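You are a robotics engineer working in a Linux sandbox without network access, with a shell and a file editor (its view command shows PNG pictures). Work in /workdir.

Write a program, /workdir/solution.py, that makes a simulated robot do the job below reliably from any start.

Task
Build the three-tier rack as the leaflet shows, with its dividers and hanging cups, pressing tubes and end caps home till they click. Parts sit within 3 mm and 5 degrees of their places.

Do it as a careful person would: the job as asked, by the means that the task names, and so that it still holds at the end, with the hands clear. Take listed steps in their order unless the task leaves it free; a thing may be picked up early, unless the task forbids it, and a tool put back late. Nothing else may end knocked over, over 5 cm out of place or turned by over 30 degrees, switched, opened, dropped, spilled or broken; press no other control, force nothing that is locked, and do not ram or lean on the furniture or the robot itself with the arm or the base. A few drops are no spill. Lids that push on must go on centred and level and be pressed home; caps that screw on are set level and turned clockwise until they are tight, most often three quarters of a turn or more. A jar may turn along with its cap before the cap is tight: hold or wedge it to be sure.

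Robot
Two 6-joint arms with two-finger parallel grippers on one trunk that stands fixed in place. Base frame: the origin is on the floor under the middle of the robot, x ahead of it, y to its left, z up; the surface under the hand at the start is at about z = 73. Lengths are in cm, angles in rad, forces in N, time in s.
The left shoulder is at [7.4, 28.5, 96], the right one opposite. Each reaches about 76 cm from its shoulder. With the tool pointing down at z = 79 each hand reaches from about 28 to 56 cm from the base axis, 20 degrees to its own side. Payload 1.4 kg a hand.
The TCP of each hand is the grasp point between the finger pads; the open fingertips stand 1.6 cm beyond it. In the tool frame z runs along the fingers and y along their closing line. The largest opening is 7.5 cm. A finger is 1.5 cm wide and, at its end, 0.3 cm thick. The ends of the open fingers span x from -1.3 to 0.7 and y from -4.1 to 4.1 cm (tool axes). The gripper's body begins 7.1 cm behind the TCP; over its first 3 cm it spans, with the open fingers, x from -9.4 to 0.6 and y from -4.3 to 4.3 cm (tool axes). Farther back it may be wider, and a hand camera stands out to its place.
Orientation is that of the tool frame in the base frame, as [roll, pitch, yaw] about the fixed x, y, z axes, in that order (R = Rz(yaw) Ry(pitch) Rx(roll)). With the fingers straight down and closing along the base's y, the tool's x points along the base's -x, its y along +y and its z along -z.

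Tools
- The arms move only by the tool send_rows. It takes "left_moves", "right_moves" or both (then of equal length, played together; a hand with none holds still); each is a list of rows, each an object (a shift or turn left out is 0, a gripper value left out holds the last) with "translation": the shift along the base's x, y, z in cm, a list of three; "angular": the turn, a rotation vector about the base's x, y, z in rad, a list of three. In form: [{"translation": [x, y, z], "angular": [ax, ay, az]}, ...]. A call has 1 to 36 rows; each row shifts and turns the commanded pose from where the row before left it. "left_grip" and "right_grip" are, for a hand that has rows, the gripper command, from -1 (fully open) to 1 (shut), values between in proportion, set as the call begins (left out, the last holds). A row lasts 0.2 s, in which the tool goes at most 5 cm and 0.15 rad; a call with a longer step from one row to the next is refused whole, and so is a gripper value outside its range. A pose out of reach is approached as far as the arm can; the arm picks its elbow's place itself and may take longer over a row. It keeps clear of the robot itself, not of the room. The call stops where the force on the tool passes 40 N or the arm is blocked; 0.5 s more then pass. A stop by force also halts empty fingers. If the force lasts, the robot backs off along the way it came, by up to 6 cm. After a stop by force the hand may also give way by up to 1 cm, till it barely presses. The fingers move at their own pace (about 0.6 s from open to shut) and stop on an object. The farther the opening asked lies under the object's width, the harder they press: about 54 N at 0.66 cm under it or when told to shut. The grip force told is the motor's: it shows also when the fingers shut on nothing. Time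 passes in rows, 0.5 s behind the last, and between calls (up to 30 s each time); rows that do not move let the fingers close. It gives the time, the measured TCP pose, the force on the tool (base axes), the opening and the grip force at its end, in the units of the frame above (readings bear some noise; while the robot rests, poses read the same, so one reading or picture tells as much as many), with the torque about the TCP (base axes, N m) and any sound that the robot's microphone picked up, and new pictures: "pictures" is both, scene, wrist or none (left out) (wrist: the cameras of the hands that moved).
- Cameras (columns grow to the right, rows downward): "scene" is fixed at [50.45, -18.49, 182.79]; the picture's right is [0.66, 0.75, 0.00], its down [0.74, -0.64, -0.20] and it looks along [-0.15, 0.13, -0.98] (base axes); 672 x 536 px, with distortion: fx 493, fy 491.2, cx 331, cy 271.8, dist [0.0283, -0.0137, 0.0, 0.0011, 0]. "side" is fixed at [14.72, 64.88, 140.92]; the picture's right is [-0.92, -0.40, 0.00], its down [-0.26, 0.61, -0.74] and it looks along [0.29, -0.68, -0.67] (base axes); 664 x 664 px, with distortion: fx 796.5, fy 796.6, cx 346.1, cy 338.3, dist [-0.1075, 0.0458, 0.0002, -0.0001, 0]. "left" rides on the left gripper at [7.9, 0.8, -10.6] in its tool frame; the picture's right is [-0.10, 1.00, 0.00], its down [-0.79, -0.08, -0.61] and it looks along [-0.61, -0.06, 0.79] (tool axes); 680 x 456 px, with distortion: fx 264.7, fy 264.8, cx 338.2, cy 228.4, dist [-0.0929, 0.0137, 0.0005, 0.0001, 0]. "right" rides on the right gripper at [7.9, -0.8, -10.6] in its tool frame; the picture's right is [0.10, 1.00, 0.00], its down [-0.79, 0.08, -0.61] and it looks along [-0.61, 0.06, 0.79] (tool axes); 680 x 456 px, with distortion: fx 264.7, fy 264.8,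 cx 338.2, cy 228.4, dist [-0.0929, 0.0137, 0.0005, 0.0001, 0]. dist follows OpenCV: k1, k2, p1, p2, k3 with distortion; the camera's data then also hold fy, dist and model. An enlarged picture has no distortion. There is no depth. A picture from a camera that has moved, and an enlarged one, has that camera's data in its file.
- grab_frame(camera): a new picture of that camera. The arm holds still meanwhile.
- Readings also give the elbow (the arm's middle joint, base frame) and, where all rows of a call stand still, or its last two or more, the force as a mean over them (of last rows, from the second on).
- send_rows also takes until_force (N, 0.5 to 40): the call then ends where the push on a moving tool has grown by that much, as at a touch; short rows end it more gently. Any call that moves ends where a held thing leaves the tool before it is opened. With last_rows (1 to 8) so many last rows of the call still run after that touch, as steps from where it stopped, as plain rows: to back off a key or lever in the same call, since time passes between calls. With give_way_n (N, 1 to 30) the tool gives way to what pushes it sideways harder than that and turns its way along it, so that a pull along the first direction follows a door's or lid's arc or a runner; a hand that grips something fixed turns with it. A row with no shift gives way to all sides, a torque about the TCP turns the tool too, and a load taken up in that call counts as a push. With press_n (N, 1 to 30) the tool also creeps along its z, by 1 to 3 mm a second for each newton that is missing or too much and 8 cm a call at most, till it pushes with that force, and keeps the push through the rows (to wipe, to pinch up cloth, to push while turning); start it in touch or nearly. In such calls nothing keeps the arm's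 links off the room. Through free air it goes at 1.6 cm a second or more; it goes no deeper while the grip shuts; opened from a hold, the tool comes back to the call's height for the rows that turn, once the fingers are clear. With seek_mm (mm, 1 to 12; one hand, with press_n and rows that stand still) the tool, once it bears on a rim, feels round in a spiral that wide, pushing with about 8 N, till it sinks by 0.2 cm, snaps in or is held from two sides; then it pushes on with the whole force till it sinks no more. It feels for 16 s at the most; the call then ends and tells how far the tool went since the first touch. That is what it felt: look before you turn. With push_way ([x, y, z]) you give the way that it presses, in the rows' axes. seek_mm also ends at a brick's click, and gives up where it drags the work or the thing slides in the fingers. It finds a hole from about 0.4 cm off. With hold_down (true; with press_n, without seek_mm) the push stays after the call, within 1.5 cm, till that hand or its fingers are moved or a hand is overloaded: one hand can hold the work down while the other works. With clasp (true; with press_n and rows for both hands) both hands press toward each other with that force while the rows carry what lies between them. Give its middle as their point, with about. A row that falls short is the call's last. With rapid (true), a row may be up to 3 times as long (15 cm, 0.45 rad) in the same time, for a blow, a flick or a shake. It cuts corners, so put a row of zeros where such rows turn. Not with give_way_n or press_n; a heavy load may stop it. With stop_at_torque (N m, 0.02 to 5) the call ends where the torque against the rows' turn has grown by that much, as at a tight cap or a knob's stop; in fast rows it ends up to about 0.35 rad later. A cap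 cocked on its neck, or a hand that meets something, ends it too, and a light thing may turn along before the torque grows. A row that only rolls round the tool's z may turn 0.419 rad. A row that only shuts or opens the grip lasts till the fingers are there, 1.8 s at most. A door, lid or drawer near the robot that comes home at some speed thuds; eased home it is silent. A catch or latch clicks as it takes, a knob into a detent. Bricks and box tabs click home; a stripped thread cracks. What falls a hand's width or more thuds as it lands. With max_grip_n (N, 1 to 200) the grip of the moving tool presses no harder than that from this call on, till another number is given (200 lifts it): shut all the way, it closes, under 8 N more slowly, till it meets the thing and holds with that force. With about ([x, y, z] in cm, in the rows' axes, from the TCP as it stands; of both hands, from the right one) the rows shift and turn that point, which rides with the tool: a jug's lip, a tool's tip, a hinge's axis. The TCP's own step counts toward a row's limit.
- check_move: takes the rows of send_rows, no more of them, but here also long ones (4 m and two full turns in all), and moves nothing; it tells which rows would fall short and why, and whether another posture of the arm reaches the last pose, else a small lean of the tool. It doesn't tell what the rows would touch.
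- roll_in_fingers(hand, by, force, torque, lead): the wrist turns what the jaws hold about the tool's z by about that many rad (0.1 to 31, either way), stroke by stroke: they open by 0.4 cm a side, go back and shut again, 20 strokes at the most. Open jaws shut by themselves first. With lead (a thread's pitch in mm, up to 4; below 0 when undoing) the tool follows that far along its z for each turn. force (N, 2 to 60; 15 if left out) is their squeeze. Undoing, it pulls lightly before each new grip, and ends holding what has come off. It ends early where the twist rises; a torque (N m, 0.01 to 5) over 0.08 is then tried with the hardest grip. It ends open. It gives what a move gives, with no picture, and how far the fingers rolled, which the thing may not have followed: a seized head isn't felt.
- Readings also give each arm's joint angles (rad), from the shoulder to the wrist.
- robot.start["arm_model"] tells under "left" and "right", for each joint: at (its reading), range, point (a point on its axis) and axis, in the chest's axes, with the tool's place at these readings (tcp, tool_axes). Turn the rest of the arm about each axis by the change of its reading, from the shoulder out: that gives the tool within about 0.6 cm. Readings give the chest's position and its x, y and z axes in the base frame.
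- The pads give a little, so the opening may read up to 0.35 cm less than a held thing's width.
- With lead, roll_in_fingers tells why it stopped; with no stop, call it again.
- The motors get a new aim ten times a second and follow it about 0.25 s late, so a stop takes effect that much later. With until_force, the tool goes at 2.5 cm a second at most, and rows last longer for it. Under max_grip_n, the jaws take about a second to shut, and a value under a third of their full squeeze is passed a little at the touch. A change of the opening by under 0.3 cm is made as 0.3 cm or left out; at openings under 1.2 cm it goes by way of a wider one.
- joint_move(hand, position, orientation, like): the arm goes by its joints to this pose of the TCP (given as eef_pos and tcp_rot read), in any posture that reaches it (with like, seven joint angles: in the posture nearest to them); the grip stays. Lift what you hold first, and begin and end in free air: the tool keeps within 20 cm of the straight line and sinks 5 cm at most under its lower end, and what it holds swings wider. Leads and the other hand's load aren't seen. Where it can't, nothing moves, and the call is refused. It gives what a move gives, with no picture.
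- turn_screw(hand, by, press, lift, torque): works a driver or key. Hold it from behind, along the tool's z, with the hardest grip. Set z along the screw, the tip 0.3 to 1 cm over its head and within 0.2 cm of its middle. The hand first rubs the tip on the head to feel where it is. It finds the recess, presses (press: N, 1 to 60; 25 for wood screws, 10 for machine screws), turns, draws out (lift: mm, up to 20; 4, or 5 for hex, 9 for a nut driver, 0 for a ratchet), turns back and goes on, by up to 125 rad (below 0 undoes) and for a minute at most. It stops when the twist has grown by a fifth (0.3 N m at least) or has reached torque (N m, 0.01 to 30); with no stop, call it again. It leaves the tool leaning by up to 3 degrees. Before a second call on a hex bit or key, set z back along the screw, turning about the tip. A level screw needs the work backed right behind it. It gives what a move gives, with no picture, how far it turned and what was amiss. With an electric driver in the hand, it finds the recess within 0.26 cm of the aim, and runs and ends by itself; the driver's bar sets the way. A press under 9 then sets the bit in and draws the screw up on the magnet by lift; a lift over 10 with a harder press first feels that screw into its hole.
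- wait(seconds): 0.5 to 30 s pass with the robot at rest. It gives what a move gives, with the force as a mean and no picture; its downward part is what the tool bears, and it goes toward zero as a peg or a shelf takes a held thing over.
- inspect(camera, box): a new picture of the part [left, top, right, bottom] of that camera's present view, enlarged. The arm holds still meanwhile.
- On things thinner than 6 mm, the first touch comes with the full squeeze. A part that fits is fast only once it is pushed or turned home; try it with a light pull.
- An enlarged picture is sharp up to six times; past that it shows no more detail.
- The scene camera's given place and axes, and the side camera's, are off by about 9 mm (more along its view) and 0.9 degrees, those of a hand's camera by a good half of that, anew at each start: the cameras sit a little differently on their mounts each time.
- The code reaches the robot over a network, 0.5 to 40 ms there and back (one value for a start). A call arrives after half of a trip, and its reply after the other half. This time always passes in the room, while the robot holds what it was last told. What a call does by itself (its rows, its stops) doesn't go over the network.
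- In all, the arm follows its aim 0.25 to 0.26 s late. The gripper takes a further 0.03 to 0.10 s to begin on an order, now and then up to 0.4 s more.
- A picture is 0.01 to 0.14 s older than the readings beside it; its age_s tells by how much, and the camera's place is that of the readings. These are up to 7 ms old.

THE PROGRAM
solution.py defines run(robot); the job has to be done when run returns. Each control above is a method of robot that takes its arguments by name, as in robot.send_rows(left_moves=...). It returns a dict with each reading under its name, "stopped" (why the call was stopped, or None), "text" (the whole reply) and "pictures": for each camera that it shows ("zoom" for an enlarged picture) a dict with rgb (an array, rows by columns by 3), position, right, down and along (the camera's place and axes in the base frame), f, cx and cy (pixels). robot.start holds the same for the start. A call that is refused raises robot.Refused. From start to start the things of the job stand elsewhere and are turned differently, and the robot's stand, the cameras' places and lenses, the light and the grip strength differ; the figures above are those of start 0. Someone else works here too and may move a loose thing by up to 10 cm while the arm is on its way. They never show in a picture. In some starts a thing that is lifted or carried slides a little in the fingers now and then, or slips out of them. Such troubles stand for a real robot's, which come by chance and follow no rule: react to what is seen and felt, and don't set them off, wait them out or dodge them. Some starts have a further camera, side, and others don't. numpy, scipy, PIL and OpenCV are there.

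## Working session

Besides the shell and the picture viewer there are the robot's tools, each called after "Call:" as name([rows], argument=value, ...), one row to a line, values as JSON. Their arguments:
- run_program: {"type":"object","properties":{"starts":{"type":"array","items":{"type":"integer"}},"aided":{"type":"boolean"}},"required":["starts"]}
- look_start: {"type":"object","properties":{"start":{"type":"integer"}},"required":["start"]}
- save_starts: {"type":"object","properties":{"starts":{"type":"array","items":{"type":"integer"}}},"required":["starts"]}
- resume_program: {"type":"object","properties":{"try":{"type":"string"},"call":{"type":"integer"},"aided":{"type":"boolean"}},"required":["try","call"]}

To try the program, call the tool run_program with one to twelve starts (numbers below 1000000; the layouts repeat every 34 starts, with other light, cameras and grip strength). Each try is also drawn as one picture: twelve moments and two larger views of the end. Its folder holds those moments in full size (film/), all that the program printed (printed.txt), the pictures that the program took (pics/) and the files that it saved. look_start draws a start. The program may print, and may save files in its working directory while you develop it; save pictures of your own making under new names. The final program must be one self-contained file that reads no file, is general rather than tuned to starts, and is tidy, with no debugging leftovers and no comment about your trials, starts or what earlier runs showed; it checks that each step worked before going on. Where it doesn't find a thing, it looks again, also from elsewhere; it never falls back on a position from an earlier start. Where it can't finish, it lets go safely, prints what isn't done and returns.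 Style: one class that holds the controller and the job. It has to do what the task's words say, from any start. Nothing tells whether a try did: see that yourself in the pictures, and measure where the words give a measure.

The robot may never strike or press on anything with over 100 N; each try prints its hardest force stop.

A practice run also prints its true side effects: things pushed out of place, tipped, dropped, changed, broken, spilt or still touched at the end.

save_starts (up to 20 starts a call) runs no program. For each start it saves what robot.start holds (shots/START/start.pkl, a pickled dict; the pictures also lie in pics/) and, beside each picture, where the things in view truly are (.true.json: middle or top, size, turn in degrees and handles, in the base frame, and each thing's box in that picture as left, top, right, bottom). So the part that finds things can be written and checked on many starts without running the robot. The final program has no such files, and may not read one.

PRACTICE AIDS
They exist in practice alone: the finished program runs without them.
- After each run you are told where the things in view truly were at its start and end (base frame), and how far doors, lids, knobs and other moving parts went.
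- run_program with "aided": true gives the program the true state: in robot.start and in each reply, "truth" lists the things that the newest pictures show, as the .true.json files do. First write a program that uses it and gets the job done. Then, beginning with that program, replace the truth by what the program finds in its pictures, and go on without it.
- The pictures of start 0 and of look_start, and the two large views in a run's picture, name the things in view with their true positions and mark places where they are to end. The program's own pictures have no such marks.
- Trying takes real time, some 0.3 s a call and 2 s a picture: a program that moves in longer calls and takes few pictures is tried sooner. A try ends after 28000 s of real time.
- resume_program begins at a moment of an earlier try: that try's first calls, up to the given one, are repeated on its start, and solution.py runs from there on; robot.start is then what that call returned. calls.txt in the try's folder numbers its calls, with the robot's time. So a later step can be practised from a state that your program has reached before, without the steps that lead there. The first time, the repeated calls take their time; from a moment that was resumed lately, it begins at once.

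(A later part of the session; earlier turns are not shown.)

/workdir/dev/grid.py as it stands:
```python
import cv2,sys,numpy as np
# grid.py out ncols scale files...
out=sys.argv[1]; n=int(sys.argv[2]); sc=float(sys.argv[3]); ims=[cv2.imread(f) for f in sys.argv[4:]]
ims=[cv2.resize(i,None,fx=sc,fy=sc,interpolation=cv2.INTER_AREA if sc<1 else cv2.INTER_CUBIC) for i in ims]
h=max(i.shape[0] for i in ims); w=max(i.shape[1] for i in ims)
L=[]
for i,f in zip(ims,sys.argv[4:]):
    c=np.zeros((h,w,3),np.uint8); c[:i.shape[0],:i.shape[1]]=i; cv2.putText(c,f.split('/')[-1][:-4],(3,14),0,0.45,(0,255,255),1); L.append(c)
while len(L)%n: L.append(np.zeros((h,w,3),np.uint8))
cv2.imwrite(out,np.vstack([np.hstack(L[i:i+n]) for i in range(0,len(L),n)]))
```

```bash
cd /workdir && python3 dev/grid.py dev/g.png 2 0.8 runs/025_start129/ov/0501.jpg runs/025_start129/ov/0505.jpg runs/025_start129/ov/0519.jpg runs/025_start129/film/11*; awk '$1>=664' runs/025_start132/log.txt | grep -v fitW | cut -c1-190 | head -44
```

```text
 664   918    fit right pink tray n 295 q 0.80 s 1.5 blur 6.2 [-0.241  0.197 -0.086  0.001  0.001 -0.007]
 664   918    fit right cap n 115 q 0.77 s 1.2 blur 2.6 [0.378 0.019 0.098 0.002 0.009 0.001]
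 665   918    fit left pink tray n 194 q 0.78 s 2.4 blur 6.2 [ 0.087 -0.051  0.172 -0.002 -0.007  0.011]
 665   918    fit left cap n 120 q 0.58 s 1.4 blur 2.8 [ 0.348  0.209 -0.009  0.    -0.006  0.   ]
 666   920   glide right miss [0.099 0.029 0.034] F [-0. -0.  0.] dq [ -0.  -9.  12. -14.  -1.   2.]
 667   920    fit right pink tray n 276 q 0.85 s 1.0 blur 2.7 [ 0.039  0.041 -0.033 -0.    -0.001  0.002]
 667   920    fit right cap n 109 q 0.72 s 1.8 blur 1.1 [-0.304 -0.01  -0.089 -0.001 -0.002 -0.   ]
 668   920    fit left pink tray n 192 q 0.82 s 1.0 blur 2.7 [-0.01  -0.047  0.015  0.    -0.001  0.004]
 668   920    fit left cap n 122 q 0.66 s 0.5 blur 1.2 [ 0.089  0.259 -0.079 -0.    -0.001  0.   ]
 669   921   glide right miss [ 0.024 -0.091 -0.067] F [ 1. -0.  0.] dq [ -3.  -8.   9. -11.  -7.  -2.]
 670   922   glide right miss [-0.076 -0.014 -0.182] F [ 1. -0.  0.] dq [ -3.  -6.   5. -11.  -6.  -1.]
 671   924   glide right miss [-0.022 -0.078  0.124] F [-0. -0.  0.] dq [  1.  -1.   9. -10.  -3.  -1.]
 672   925   push 3.0 at [-0.07   0.035 -0.532] z 102.596 F [-0. -0.  2.] {}
 673   926   push 5.5 at [-0.121  0.082 -0.174] z 102.431 F [-1. -1.  5.] {}
 674   927   push 8.0 at [-0.05   0.002 -0.408] z 102.197 F [0. 0. 8.] {}
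 675   929   push 10.5 at [-0.083  0.005 -0.526] z 102.079 F [0. 1. 9.] {}
 676   930   push 13.0 at [-0.18   0.096 -0.658] z 101.947 F [-1. -1. 11.] {}
 677   931   push 15.5 at [-0.212  0.028 -0.724] z 101.881 F [-0. -0. 13.] {}
 678   933   push 18.0 at [-0.317 -0.036 -0.889] z 101.716 F [ 1.  0. 16.] {}
 680   935   TEXT stops so far: 1
 680   935 TROUBLE the right arm was stopped (stopped in row 4 (right hand): the arm was blocked (hand on something outside); the commanded pose is now the measured one)
 681   937   TEXT stops so far: 1
 681   937   glide right miss [ 0.075  0.012 -0.248] F [ 0.  1. -1.] dq [ 2. -7. -3.  4.  4.  2.]
 681   937 PICK cap right [ 30.173 -11.255 107.591] z [ 0.489  0.863 -0.128] strain 0.0 cost 1.23 w 1.95 to [ 30.226 -10.472 101.76    0.007   0.013   1.048]
 681   937 INSERT cap right [ 29.614 -11.584 102.599] z [ 0.492  0.855 -0.167] strain 0.046
 683   938   TEXT stops so far: 1
 683   938   grip left 7.5 -> 7.47 0.1
 685   940   TEXT stops so far: 1
 686   940    fit right pink tray n 281 q 0.81 s 0.9 blur 5.5 [-0.042  0.014  0.045 -0.     0.003  0.007]
 686   940    fit right cap n 109 q 0.77 s 0.9 blur 2.5 [-0.327 -0.008 -0.102  0.     0.001  0.   ]
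 687   940    fit left pink tray n 415 q 0.77 s 2.4 blur 4.6 [ 0.077  0.381  0.031  0.    -0.006  0.002]
 687   940    fit left cap n 94 q 0.67 s 0.4 blur 1.9 [ 0.073  0.23  -0.01  -0.    -0.    -0.   ]
 688   942   TEXT stops so far: 1
 688   942   glide right miss [ 0.091 -0.1    0.059] F [1. 3. 2.] dq [ 6. -1.  0.  3.  4. -0.]
 689   942    fit right pink tray n 276 q 0.90 s 1.6 blur 2.7 [-0.014 -0.082 -0.115 -0.    -0.     0.   ]
 689   942    fit right cap n 113 q 0.70 s 0.8 blur 1.1 [-0.276 -0.009 -0.116 -0.001 -0.001  0.   ]
 690   942    fit left pink tray n 403 q 0.79 s 1.3 blur 2.0 [ 0.078  0.143 -0.028  0.    -0.002 -0.001]
 690   942    fit left cap n 96 q 0.51 s 1.5 blur 1.3 [-0.09  -0.261 -0.06  -0.     0.    -0.   ]
 691   944   TEXT stops so far: 1
 691   944   glide right miss [-0.106  0.082 -0.309] F [ 1.  0. -1.] dq [ 5. -4. -7.  9.  1. -4.]
 692   944   TEXT stops so far: 1
 692   944   glide right miss [-0.052  0.017 -0.268] F [ 0.  0. -1.] dq [ 3.  0. -9. 10. -1. -4.]
 693   946   TEXT stops so far: 1
 693   946   glide right miss [-0.072  0.127  0.098] F [ 0. -1.  1.] dq [-2.  2.  1.  4. -4. -6.]
```

View /workdir/dev/g.png

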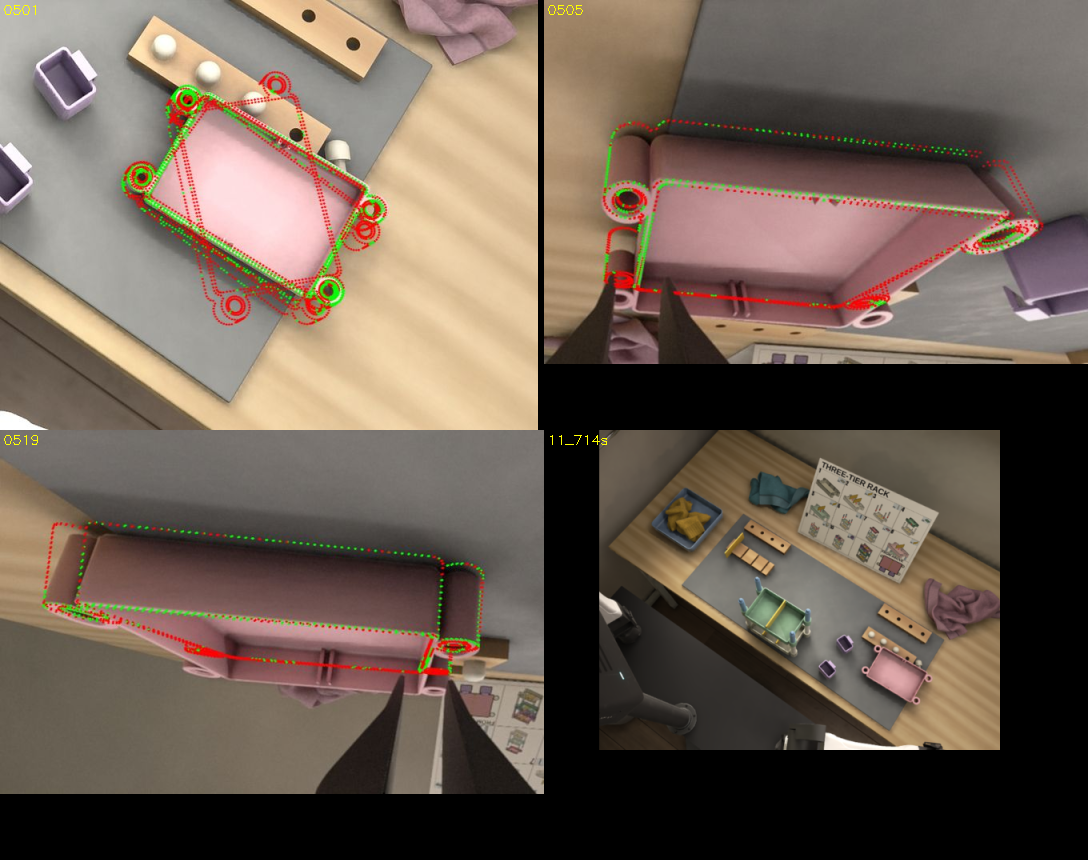

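```bash
cd /workdir && awk '$1>=640 && $1<=663' runs/025_start132/log.txt | grep -v fitW | cut -c1-190; grep -E "push|PICK|INSERT|TROUBLE" runs/025_start132/log.txt | awk '$1>=694' | cut -c1-120 | head -14;  python3 dev/grid.py dev/g.png 3 0.66 $(ls runs/025_start132/ov/* | awk -F/ '$4>="0650" && $4<="0691"' | tail -12)
```

```text
 640   881   glide right miss [-0.013  0.04  -0.285] F [-0. -0. -1.] dq [ -1. -12.   8.  -4.   0.  -0.]
 641   881    fit right cap n 83 q 0.87 s 0.6 blur 6.3 [ 0.024 -0.067  0.003  0.003  0.005 -0.001]
 644   888    fit right cap n 81 q 0.83 s 0.4 blur 2.8 [ 0.033  0.058 -0.002  0.002  0.002 -0.001]
 645   889   glide right miss [0.094 0.14  0.146] F [-1. -1.  2.] dq [ -7.   0.   9. -13.   1.  -0.]
 646   890   glide right miss [0.151 0.019 0.273] F [-0. -0.  6.] dq [ -2.  10.  15. -28.   9.  -1.]
 647   892   grip right 5.0 -> 4.98 0.0
 648   894   glide right miss [-0.016  0.024 -0.126] F [-1. -0. -0.] dq [-4. -9.  2.  1. -3. -7.]
 649   894    fit right cap n 107 q 0.84 s 1.2 blur 15.1 [ 0.494 -0.12   0.017 -0.002 -0.    -0.001]
 649   894 PICK cap right [ 24.824 -27.73   75.331] z [-0.164 -0.057 -0.985] strain 0.0 cost 2.926 w 2.1 to [ 30.185 -10.51  101.767   0.007   0.012   1.045]
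 650   895   grip right 4.1 -> 4.08 0.1
 653   900    fit right cap n 136 q 0.78 s 1.0 blur 8.4 [ 0.126 -0.165 -0.188 -0.003  0.005 -0.   ]
 654   902   glide right miss [0.139 0.241 0.204] F [-1.  1.  0.] dq [ -8.   3.   8. -10.   3.  -4.]
 655   902    fit right cap n 136 q 0.82 s 0.7 blur 4.9 [ 0.03  -0.202 -0.053 -0.005  0.004  0.   ]
 656   903   glide right miss [0.05  0.    0.139] F [-0. -0.  3.] dq [ -9.  10.   7. -12.   1.  -8.]
 657   904   grip right 0 -> 1.95 49.8
 658   906   glide right miss [-0.052  0.028 -0.085] F [-2. -1.  0.] dq [-0. -6.  2. -0.  2. -2.]
 659   906    fit right cap n 115 q 0.71 s 1.4 blur 7.0 [-0.154  0.01   0.292 -0.001  0.015  0.001]
 659   906 INSERT cap right [ 29.71  -11.369 102.688] z [ 0.494  0.854 -0.166] strain 0.041
 661   912   grip left 7.5 -> 7.47 0.0
 694   948   push 3.0 at [-0.051 -0.035 -0.503] z 102.71 F [0. 0. 2.] {'stops so far': 1}
 695   949   push 5.5 at [-0.081 -0.062 -0.252] z 102.463 F [ 0. -1.  6.] {'stops so far': 1}
 696   950   push 8.0 at [-0.089  0.019 -0.47 ] z 102.246 F [0. 0. 7.] {'stops so far': 1}
 697   952   push 10.5 at [-0.235  0.041 -0.647] z 102.068 F [ 1. -0.  8.] {'stops so far': 1}
 698   953   push 13.0 at [-0.205 -0.053 -0.769] z 101.947 F [-1.  1. 11.] {'stops so far': 1}
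 699   954   push 15.5 at [-0.199 -0.068 -0.775] z 101.941 F [-3.  0. 12.] {'stops so far': 1}
 700   956   push 18.0 at [-0.362 -0.022 -0.996] z 101.72 F [ 0. -1. 16.] {'stops so far': 1}
 702   958 TROUBLE the right arm was stopped (stopped in row 4 (right hand): the arm was blocked (hand on something outs
 703   960 PICK cap right [ 30.176 -11.308 107.427] z [ 0.485  0.863 -0.143] strain 0.0 cost 1.238 w 1.95 to [ 30.397 -1
 703   960 INSERT cap right [ 29.823 -11.543 102.716] z [ 0.486  0.856 -0.176] strain 0.025
 715   969   push 3.0 at [-0.075 -0.092 -0.479] z 102.556 F [-0.  0.  2.] {'stops so far': 2}
 716   970   push 5.5 at [-0.075 -0.137 -0.176] z 102.447 F [-1.  0.  5.] {'stops so far': 2}
 717   971   push 8.0 at [-0.137 -0.024 -0.443] z 102.18 F [ 1. -1.  7.] {'stops so far': 2}
 718   973   push 10.5 at [-0.217 -0.02  -0.561] z 102.062 F [-0. -1.  8.] {'stops so far': 2}
```

View /workdir/dev/g.png

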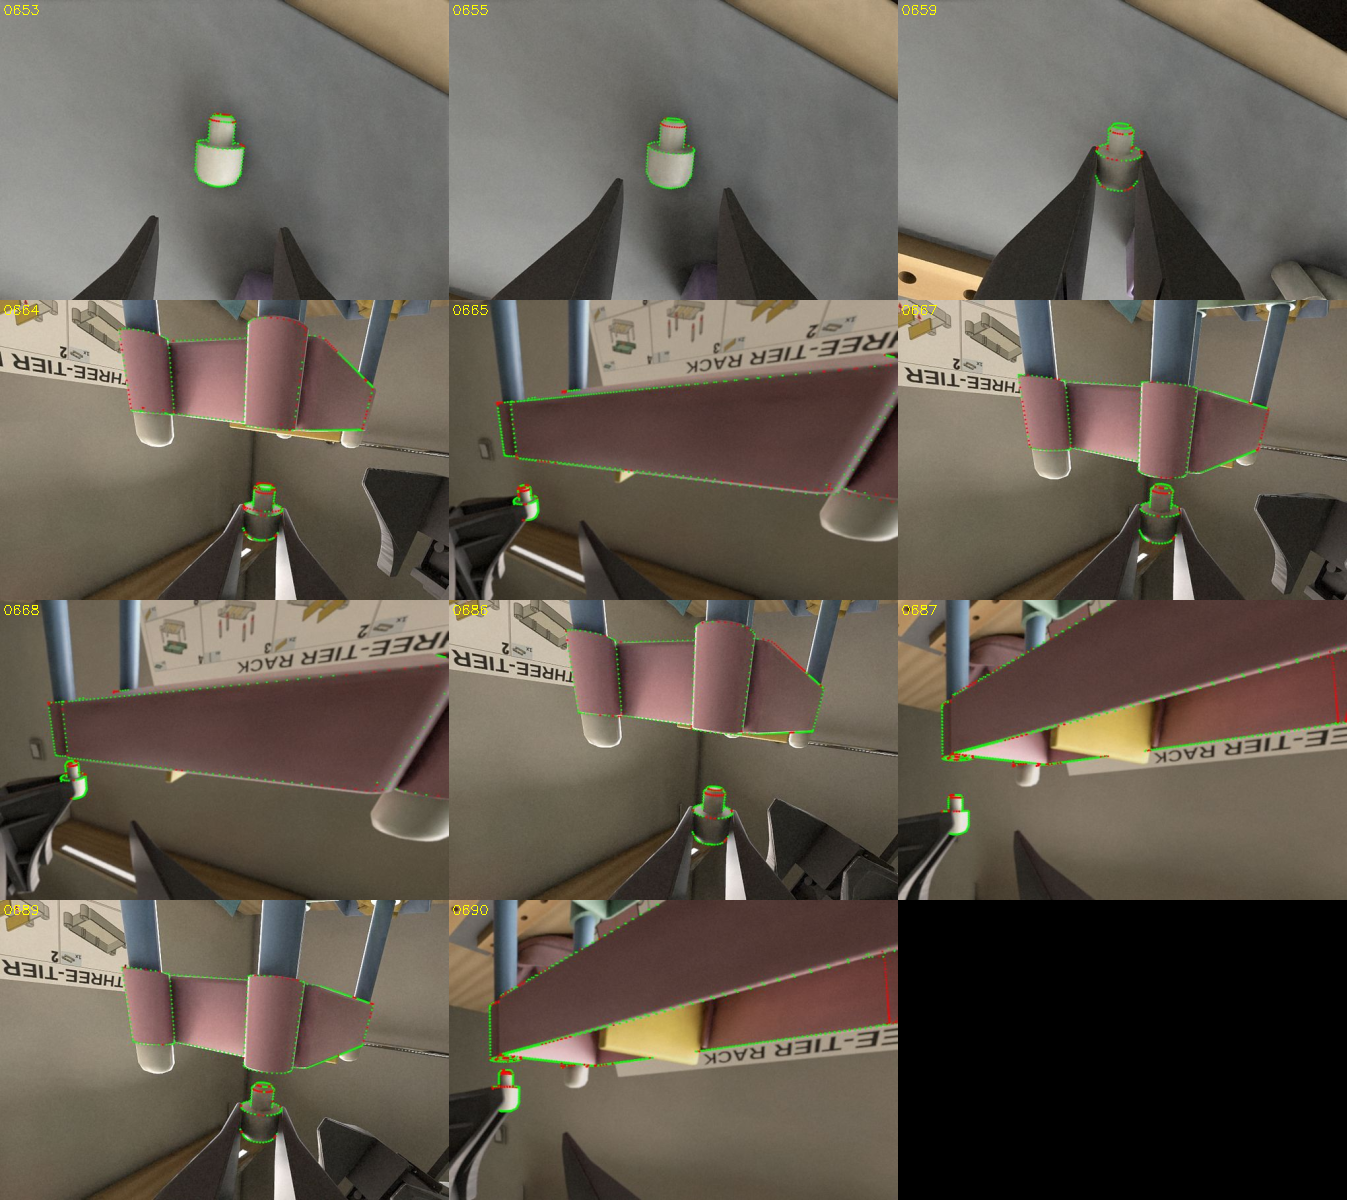

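```bash
cd /workdir && awk '$1>=640' runs/025_start114/log.txt | grep -v -E "fitW|TEXT" | cut -c1-150 | awk '$1<=745' | cut -c1-140 | grep -v "pink tray" | head -95
```

```text
 640   901   glide right miss [-0.05   0.036 -0.007] F [ 0.  1. -0.] dq [ -4.  -6.  -2.  10. -10.  -5.]
 641   902   glide right miss [-0.009  0.109  0.129] F [1. 0. 1.] dq [-2. -5. -2. 15. -2. -5.]
 642   904   push 3.0 at [ 0.001  0.065 -0.411] z 103.87 F [0. 0. 3.] {}
 643   905   push 5.5 at [ 0.081 -0.013 -0.174] z 103.696 F [1. 1. 7.] {}
 644   906   push 8.0 at [ 0.133 -0.03  -0.063] z 103.69 F [-0.  0.  9.] {}
 645   907   push 10.5 at [ 0.069 -0.049 -0.347] z 103.406 F [ 0.  2. 13.] {'heard': 'snap'}
 646   909   push 2.0 at [ 0.031  0.059 -0.013] z 103.74 F [2. 3. 5.] {}
 647   910   grip right 4.1 -> 4.14 0.0
 648   912   glide right miss [ 0.078  0.228 -0.273] F [-1.  0. -1.] dq [-4. -4. -7. 13. -6. -7.]
 648   912 PICK cap right [ 39.582 -37.244  77.125] z [ 0.151 -0.627 -0.764] strain 0.0 cost 1.236 w 2.1 to [ 37.761  -9.691 101.661   0.   
 648   912   grip right 4.1 -> 4.14 0.1
 652   922    fit right holder n 113 q 0.91 s 0.8 blur 4.8 [ 0.028 -0.069 -0.098 -0.003  0.001  0.002]
 652   922    fit right cap n 54 q 0.93 s 0.4 blur 2.7 [ 0.017 -0.044 -0.069 -0.001 -0.    -0.   ]
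 653   924   glide right miss [0.176 0.076 0.168] F [-0.  0.  1.] dq [ -4.  -1.  11. -14.  -5. -12.]
 654   924    fit right holder n 108 q 0.96 s 1.2 blur 3.4 [-0.005 -0.119 -0.058 -0.001  0.001 -0.003]
 654   924    fit right cap n 60 q 0.87 s 0.3 blur 2.4 [ 0.001 -0.098 -0.036 -0.     0.     0.   ]
 655   925   glide right miss [-0.227  0.077  0.049] F [-1.  1.  1.] dq [ -7.   3.   6. -15.  -9.  -9.]
 656   926   grip right 0 -> 1.94 50.6
 657   928   glide right miss [-0.154 -0.013 -0.293] F [-0. -1. -0.] dq [  0. -10.   2.  -4.   0.   0.]
 658   928    fit right cap n 84 q 0.80 s 0.4 blur 6.9 [ 0.089 -0.008 -0.011  0.     0.008 -0.   ]
 658   928 INSERT cap right [ 36.948  -9.679 103.609] z [ 0.643 -0.009 -0.766] strain 0.0
 660   934   grip left 7.5 -> 7.48 0.1
 663   940    fit right cap n 84 q 0.52 s 0.2 blur 2.3 [ 0.084  0.003 -0.032  0.    -0.     0.   ]
 664   940    fit left cap n 97 q 0.45 s 0.6 blur 1.8 [ 0.135  0.037 -0.034 -0.    -0.002  0.001]
 664   940 TROUBLE the cap does not show in the fingers
 664   940 PICK cap right [ 36.962  -9.701 107.246] z [ 0.646 -0.014 -0.763] strain 0.0 cost 0.182 w 1.94 to [ 37.77   -9.659 101.66    0.  
 664   940 INSERT cap right [ 36.96   -9.638 103.61 ] z [ 0.644 -0.011 -0.765] strain 0.0
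 666   941   grip left 7.5 -> 7.48 0.0
 669   943    fit right cap n 84 q 0.56 s 0.3 blur 3.1 [ 0.12   0.004 -0.054  0.     0.001  0.   ]
 670   943    fit left cap n 87 q 0.22 s 1.2 blur 2.0 [-0.303 -0.157  0.164 -0.001 -0.014 -0.001]
 671   945   glide right miss [0.044 0.014 0.097] F [-1. -0. -2.] dq [-2.  2. -1.  4. -4.  5.]
 672   945    fit right cap n 87 q 0.64 s 1.0 blur 1.5 [ 0.314  0.013 -0.177  0.001 -0.012  0.   ]
 673   945    fit left cap n 91 q 0.13 s 0.1 blur 1.4 [-0.009  0.036  0.005 -0.    -0.     0.   ]
 674   946   glide right miss [ 0.084 -0.093 -0.006] F [-1. -1. -1.] dq [ -5.  -0.   1.   4. -12.  -3.]
 675   947   glide right miss [-0.005 -0.074 -0.027] F [-0. -0.  0.] dq [ -3.  -0.   1.   2. -11.  -1.]
 676   948   glide right miss [ 0.001  0.034 -0.033] F [-2. -1. -1.] dq [ -3.  -0.   1.   3. -10.  -3.]
 677   950   glide right miss [0.073 0.066 0.212] F [2. 1. 2.] dq [ -3.  -1.  11.  -2. -10.  -3.]
 678   951   push 3.0 at [ 0.057  0.05  -0.113] z 104.829 F [-2. -0.  2.] {}
 679   952   push 5.5 at [ 0.051  0.142 -0.067] z 104.762 F [1. 0. 6.] {}
 680   953   push 8.0 at [-0.018  0.164 -0.048] z 104.714 F [-0. -1.  7.] {}
 681   954   push 10.5 at [-0.009  0.192 -0.121] z 104.593 F [-0. -2. 11.] {}
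 682   956   push 13.0 at [-0.061  0.22  -0.024] z 104.57 F [ 0. -0. 13.] {}
 683   957   push 15.5 at [-0.122  0.222 -0.132] z 104.438 F [ 1. -1. 14.] {}
 684   958   push 18.0 at [-0.101  0.19  -0.049] z 104.388 F [ 1. -0. 18.] {}
 685   959   push 20.5 at [-0.108  0.217 -0.055] z 104.333 F [ 0. -2. 19.] {}
 686   960   push 23.0 at [-0.095  0.248 -0.338] z 103.995 F [ 2. -0. 21.] {}
 687   961   push 25.5 at [-0.084  0.29  -0.513] z 103.816 F [ 3. -2. 22.] {}
 688   964   push 0.0 at [ 0.586  0.079 -0.127] z 104.202 F [ 1.  1. -0.] {}
 688   964 REGRIP cap
 689   965   grip right 4.1 -> 4.14 0.1
 690   966   glide right miss [ 0.161  0.069 -0.19 ] F [0. 0. 0.] dq [ -3.  -6.  -2.   6. -10.  -4.]
 691   966   grip right 0 -> 0.0 26.2
 692   968   push 3.0 at [-0.154  0.059 -0.096] z 104.887 F [-1. -2.  2.] {}
 693   969   push 5.5 at [-0.24   0.096 -0.141] z 104.745 F [-0. -1.  5.] {}
 694   970   push 8.0 at [-0.235  0.014 -0.151] z 104.682 F [-1. -1.  7.] {}
 695   971   push 10.5 at [-0.392  0.189 -0.164] z 104.669 F [ 0. -1. 10.] {}
 696   972   push 13.0 at [-0.449  0.208 -0.264] z 104.569 F [-0. -0. 13.] {}
 697   973   push 15.5 at [-0.511  0.137 -0.34 ] z 104.492 F [ 0. -1. 16.] {}
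 698   974   push 18.0 at [-0.563  0.164 -0.396] z 104.437 F [-1. -3. 17.] {}
 699   976   push 20.5 at [-0.602  0.129 -0.489] z 104.344 F [ 0. -1. 19.] {}
 700   977   push 23.0 at [-0.708  0.074 -0.758] z 104.075 F [ 2. -1. 21.] {}
 701   978   push 25.5 at [-0.732  0.158 -1.059] z 103.774 F [ 1. -2. 21.] {}
 702   980   push 0.0 at [ 0.002 -0.     0.141] z 104.974 F [-0.  1.  2.] {}
 702   980 AGAIN cap [0. 0.]
 703   982   glide right miss [0.157 0.072 0.004] F [-1. -1. -1.] dq [-2. -2. -0.  6. -8. -3.]
 704   982    fit right cap n 89 q 0.43 s 4.7 blur 5.4 [-1.129  0.011 -1.089  0.002  0.109  0.   ]
 705   982    fit left cap n 101 q 0.22 s 0.3 blur 3.1 [ 0.063  0.     0.053 -0.     0.     0.   ]
 706   984   glide right miss [ 0.184  0.134 -0.152] F [ 1.  1. -1.] dq [ -2. -12.   9.  -2.  -4.   0.]
 707   984    fit right cap n 85 q 0.05 s 0.1 blur 1.8 [-0.014 -0.001  0.005 -0.    -0.001 -0.   ]
 708   984    fit left cap n 106 q 0.09 s 0.4 blur 0.8 [ 0.04  -0.025 -0.006  0.    -0.016  0.   ]
 709   986   glide right miss [ 0.052 -0.04  -0.145] F [-0.  1. -0.] dq [  2. -11.   2.   3.  -1.   1.]
 710   986    fit right cap n 84 q 0.07 s 0.3 blur 1.9 [ 0.062  0.009 -0.06   0.001  0.001  0.   ]
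 711   986    fit left cap n 106 q 0.08 s 0.2 blur 0.8 [-0.024  0.041  0.006  0.     0.001 -0.   ]
 712   987   glide right miss [-0.093 -0.123  0.314] F [-0. -2. -1.] dq [ 5. -6.  8. -2.  4.  2.]
 713   987    fit right cap n 81 q 0.12 s 0.1 blur 2.0 [ 0.027 -0.003 -0.032 -0.     0.002 -0.   ]
 714   987    fit left cap n 106 q 0.16 s 0.5 blur 0.9 [ 0.043 -0.028 -0.027 -0.001 -0.008  0.   ]
 715   989   glide right miss [-0.015  0.062  0.092] F [ 0. -1. -0.] dq [ 2. -4.  8. -1.  3.  4.]
 716   991   glide right miss [-0.003  0.023 -0.213] F [ 0. -0.  1.] dq [ 2. -9.  7. -4.  3.  0.]
 717   992   push 3.0 at [-0.531  0.069 -0.997] z 111.187 F [2. 1. 1.] {}
 718   993   push 5.5 at [-1.047  0.032 -1.835] z 110.163 F [-1.  0.  1.] {}
 719   994   push 8.0 at [-1.64  -0.135 -2.849] z 109.149 F [-0. -1. -1.] {}
 720   995   push 10.5 at [-2.207 -0.121 -3.645] z 108.353 F [1. 0. 0.] {}
 721   996   push 13.0 at [-2.775 -0.278 -4.265] z 107.733 F [-1. -0.  0.] {}
 722   997   push 15.5 at [-3.498 -0.358 -5.074] z 106.924 F [-2. -2. -3.] {}
 723   999   push 18.0 at [-4.03  -0.439 -5.541] z 106.457 F [-0. -1. -1.] {}
 724  1000   push 20.5 at [-4.643 -0.555 -6.224] z 105.774 F [-2. -0.  0.] {}
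 725  1001   push 23.0 at [-5.389 -0.792 -6.787] z 105.211 F [-0.  0. -0.] {}
 726  1002   push 25.5 at [-6.04  -0.958 -7.703] z 104.295 F [0. 1. 1.] {}
 727  1004   push 0.0 at [ 0.053  0.116 -0.308] z 111.69 F [ 0.  0. -1.] {}
 727  1004 REGRIP cap
 728  1006   grip right 4.1 -> 4.16 0.0
 729  1006   glide right miss [0.119 0.021 0.015] F [-1. -1. -1.] dq [-0. -0. -1.  5. -5. -1.]
 730  1007   grip right 0 -> 0.0 24.4
 731  1008   push 3.0 at [-0.519 -0.064 -0.794] z 111.804 F [-1.  0.  0.] {}
 732  1010   push 5.5 at [-1.028 -0.062 -1.705] z 110.743 F [0. 2. 3.] {}
```

```bash
cd /workdir && awk '$1>=658 && $1<=674' runs/025_start114/log.txt | grep -E "fitW|pink tray" | cut -c1-140;  python3 dev/grid.py dev/g.png 3 0.66 $(for n in 0658 0663 0664 0669 0670 0672 0673 0704 0705; do echo runs/025_start114/ov/$n.jpg; done); awk '$1>=741' runs/025_start114/log.txt | grep -E "TROUBLE|PICK|INSERT|locate|unpack|grip" | cut -c1-150 | head -30
```

```text
 658   928    fitW right cap n 84 q 0.81 s 0.3 blur 15.3 [ 0.095 -0.008 -0.014  0.001  0.01  -0.   ]
 663   940    fit right pink tray n 323 q 0.92 s 0.8 blur 4.8 [-0.02   0.13   0.032  0.002  0.    -0.005]
 663   940    fitW right cap n 84 q 0.52 s 0.1 blur 10.2 [ 0.079  0.003 -0.03   0.001 -0.001  0.   ]
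 664   940    fit left pink tray n 250 q 0.70 s 1.0 blur 5.1 [-0.19  -0.015  0.07  -0.    -0.001 -0.   ]
 664   940    fitW left pink tray n 279 q 0.76 s 0.6 blur 18.1 [-0.094  0.135  0.081  0.002 -0.002  0.015]
 664   940    fitW left cap n 98 q 0.46 s 0.3 blur 5.3 [ 0.138  0.038 -0.03  -0.001 -0.002  0.   ]
 669   943    fit right pink tray n 324 q 0.92 s 0.2 blur 2.9 [-0.007  0.004 -0.008  0.001 -0.    -0.   ]
 669   943    fitW right cap n 84 q 0.69 s 2.1 blur 10.6 [ 1.102  0.02  -0.627  0.001 -0.12   0.   ]
 670   943    fit left pink tray n 281 q 0.67 s 1.5 blur 4.8 [ 0.135 -0.156  0.044 -0.002 -0.003  0.001]
 670   943    fitW left pink tray n 281 q 0.62 s 0.5 blur 22.3 [ 0.061  0.025  0.061  0.    -0.002  0.011]
 670   943    fitW left cap n 89 q 0.51 s 1.5 blur 5.4 [-0.668  0.127  0.51  -0.001  0.083 -0.001]
 672   945    fit right pink tray n 380 q 0.90 s 1.9 blur 2.9 [ 0.134  0.113  0.003  0.     0.    -0.001]
 672   945    fitW right cap n 85 q 0.34 s 1.8 blur 10.2 [-0.151 -0.    -0.961 -0.     0.066 -0.   ]
 673   945    fit left pink tray n 242 q 0.61 s 0.3 blur 1.5 [ 0.002 -0.003 -0.004 -0.001  0.     0.   ]
 673   945    fitW left pink tray n 353 q 0.69 s 1.4 blur 21.0 [ 0.142  0.294  0.019  0.002 -0.007  0.032]
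 673   945    fitW left cap n 86 q 0.59 s 1.7 blur 5.4 [-0.634  0.055  0.55  -0.001  0.083 -0.001]
 741  1019 TROUBLE the right arm was stopped (out of reach)
 749  1033 unpack {'cap': array([-0.454, -0.497, -0.409, -0.45 ])}
 750  1033 locate cap [32.663 17.618 74.449] 0.471 0.832 [1.301 1.303 1.13  1.028]
 751  1033 locate cap [21.869 17.978 74.449] 0.471 0.881 [1.208 1.285 1.158 1.352]
 752  1036   grip right 7.5 -> 7.48 0.0
 757  1041 unpack {'cap': array([-0.383, -0.372, -0.339, -0.051])}
 758  1041 locate cap [ 51.963 -15.452  74.44 ] 0.3 -0.719 [-0.435 -0.333 -0.497 -0.496]
 759  1041 locate cap [51.072 -6.217 74.44 ] 0.367 -0.869 [-0.497 -0.639 -0.322]
 759  1041   grip right 7.5 -> 7.48 0.0
 764  1044 unpack {'cap': array([ 0.   , -0.46 , -0.442, -0.354])}
 765  1044 locate cap [51.871 -6.24  74.44 ] 0.179 -0.405 [-0.282 -0.243 -0.21  -0.156]
 765  1044   grip right 7.5 -> 7.48 0.0
 770  1051 unpack {'cap': array([ 0.   ,  0.   , -0.19 , -0.244])}
 771  1051 locate cap [ 52.628 -19.471  74.444] 0.244 -0.673 [-0.44  -0.219 -0.679 -0.657]
 772  1051 locate cap [48.592 -8.53  74.444] 0.276 -0.87 [-0.511 -0.628 -0.652 -0.618]
 772  1051   grip right 7.5 -> 7.48 0.0
 777  1057 unpack {'cap': array([-0.369, -0.35 , -0.272, -0.276])}
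 777  1057   grip left 7.5 -> 7.48 0.0
 782  1063 unpack {'cap': array([-0.374,  0.   ,  0.   ,  0.395])}
 782  1063 PICK cap right [ 39.27  -24.656  76.939] z [ 0.558  0.519 -0.648] strain 0.0 cost 1.585 w 2.1 to [ 37.838  -9.684 101.669  -0.      0.007  
 783  1064   grip right 4.1 -> 4.07 0.1
 786  1069 TROUBLE the cap is not where it was
 793  1080 unpack {'cap': array([-0.475, -0.41 , -0.409, -0.473])}
 794  1080 locate cap [32.652 17.62  74.437] 0.536 0.826 [1.14  1.362 0.886 1.244]
 794  1080 PICK cap right [ 20.685 -39.427  75.34 ] z [-0.196 -0.281 -0.94 ] strain 0.0 cost 2.176 w 2.1 to [ 37.835  -9.685 101.664   0.001   0.007  
 794  1080   grip right 4.1 -> 4.07 0.0
 801  1091   grip right 0 -> 1.96 51.6
 803  1093 INSERT cap right [ 36.995  -9.897 103.057] z [ 0.91   0.227 -0.348] strain 0.0
 805  1100   grip left 7.5 -> 7.48 0.1
 810  1109 TROUBLE something is in the cap's way
```

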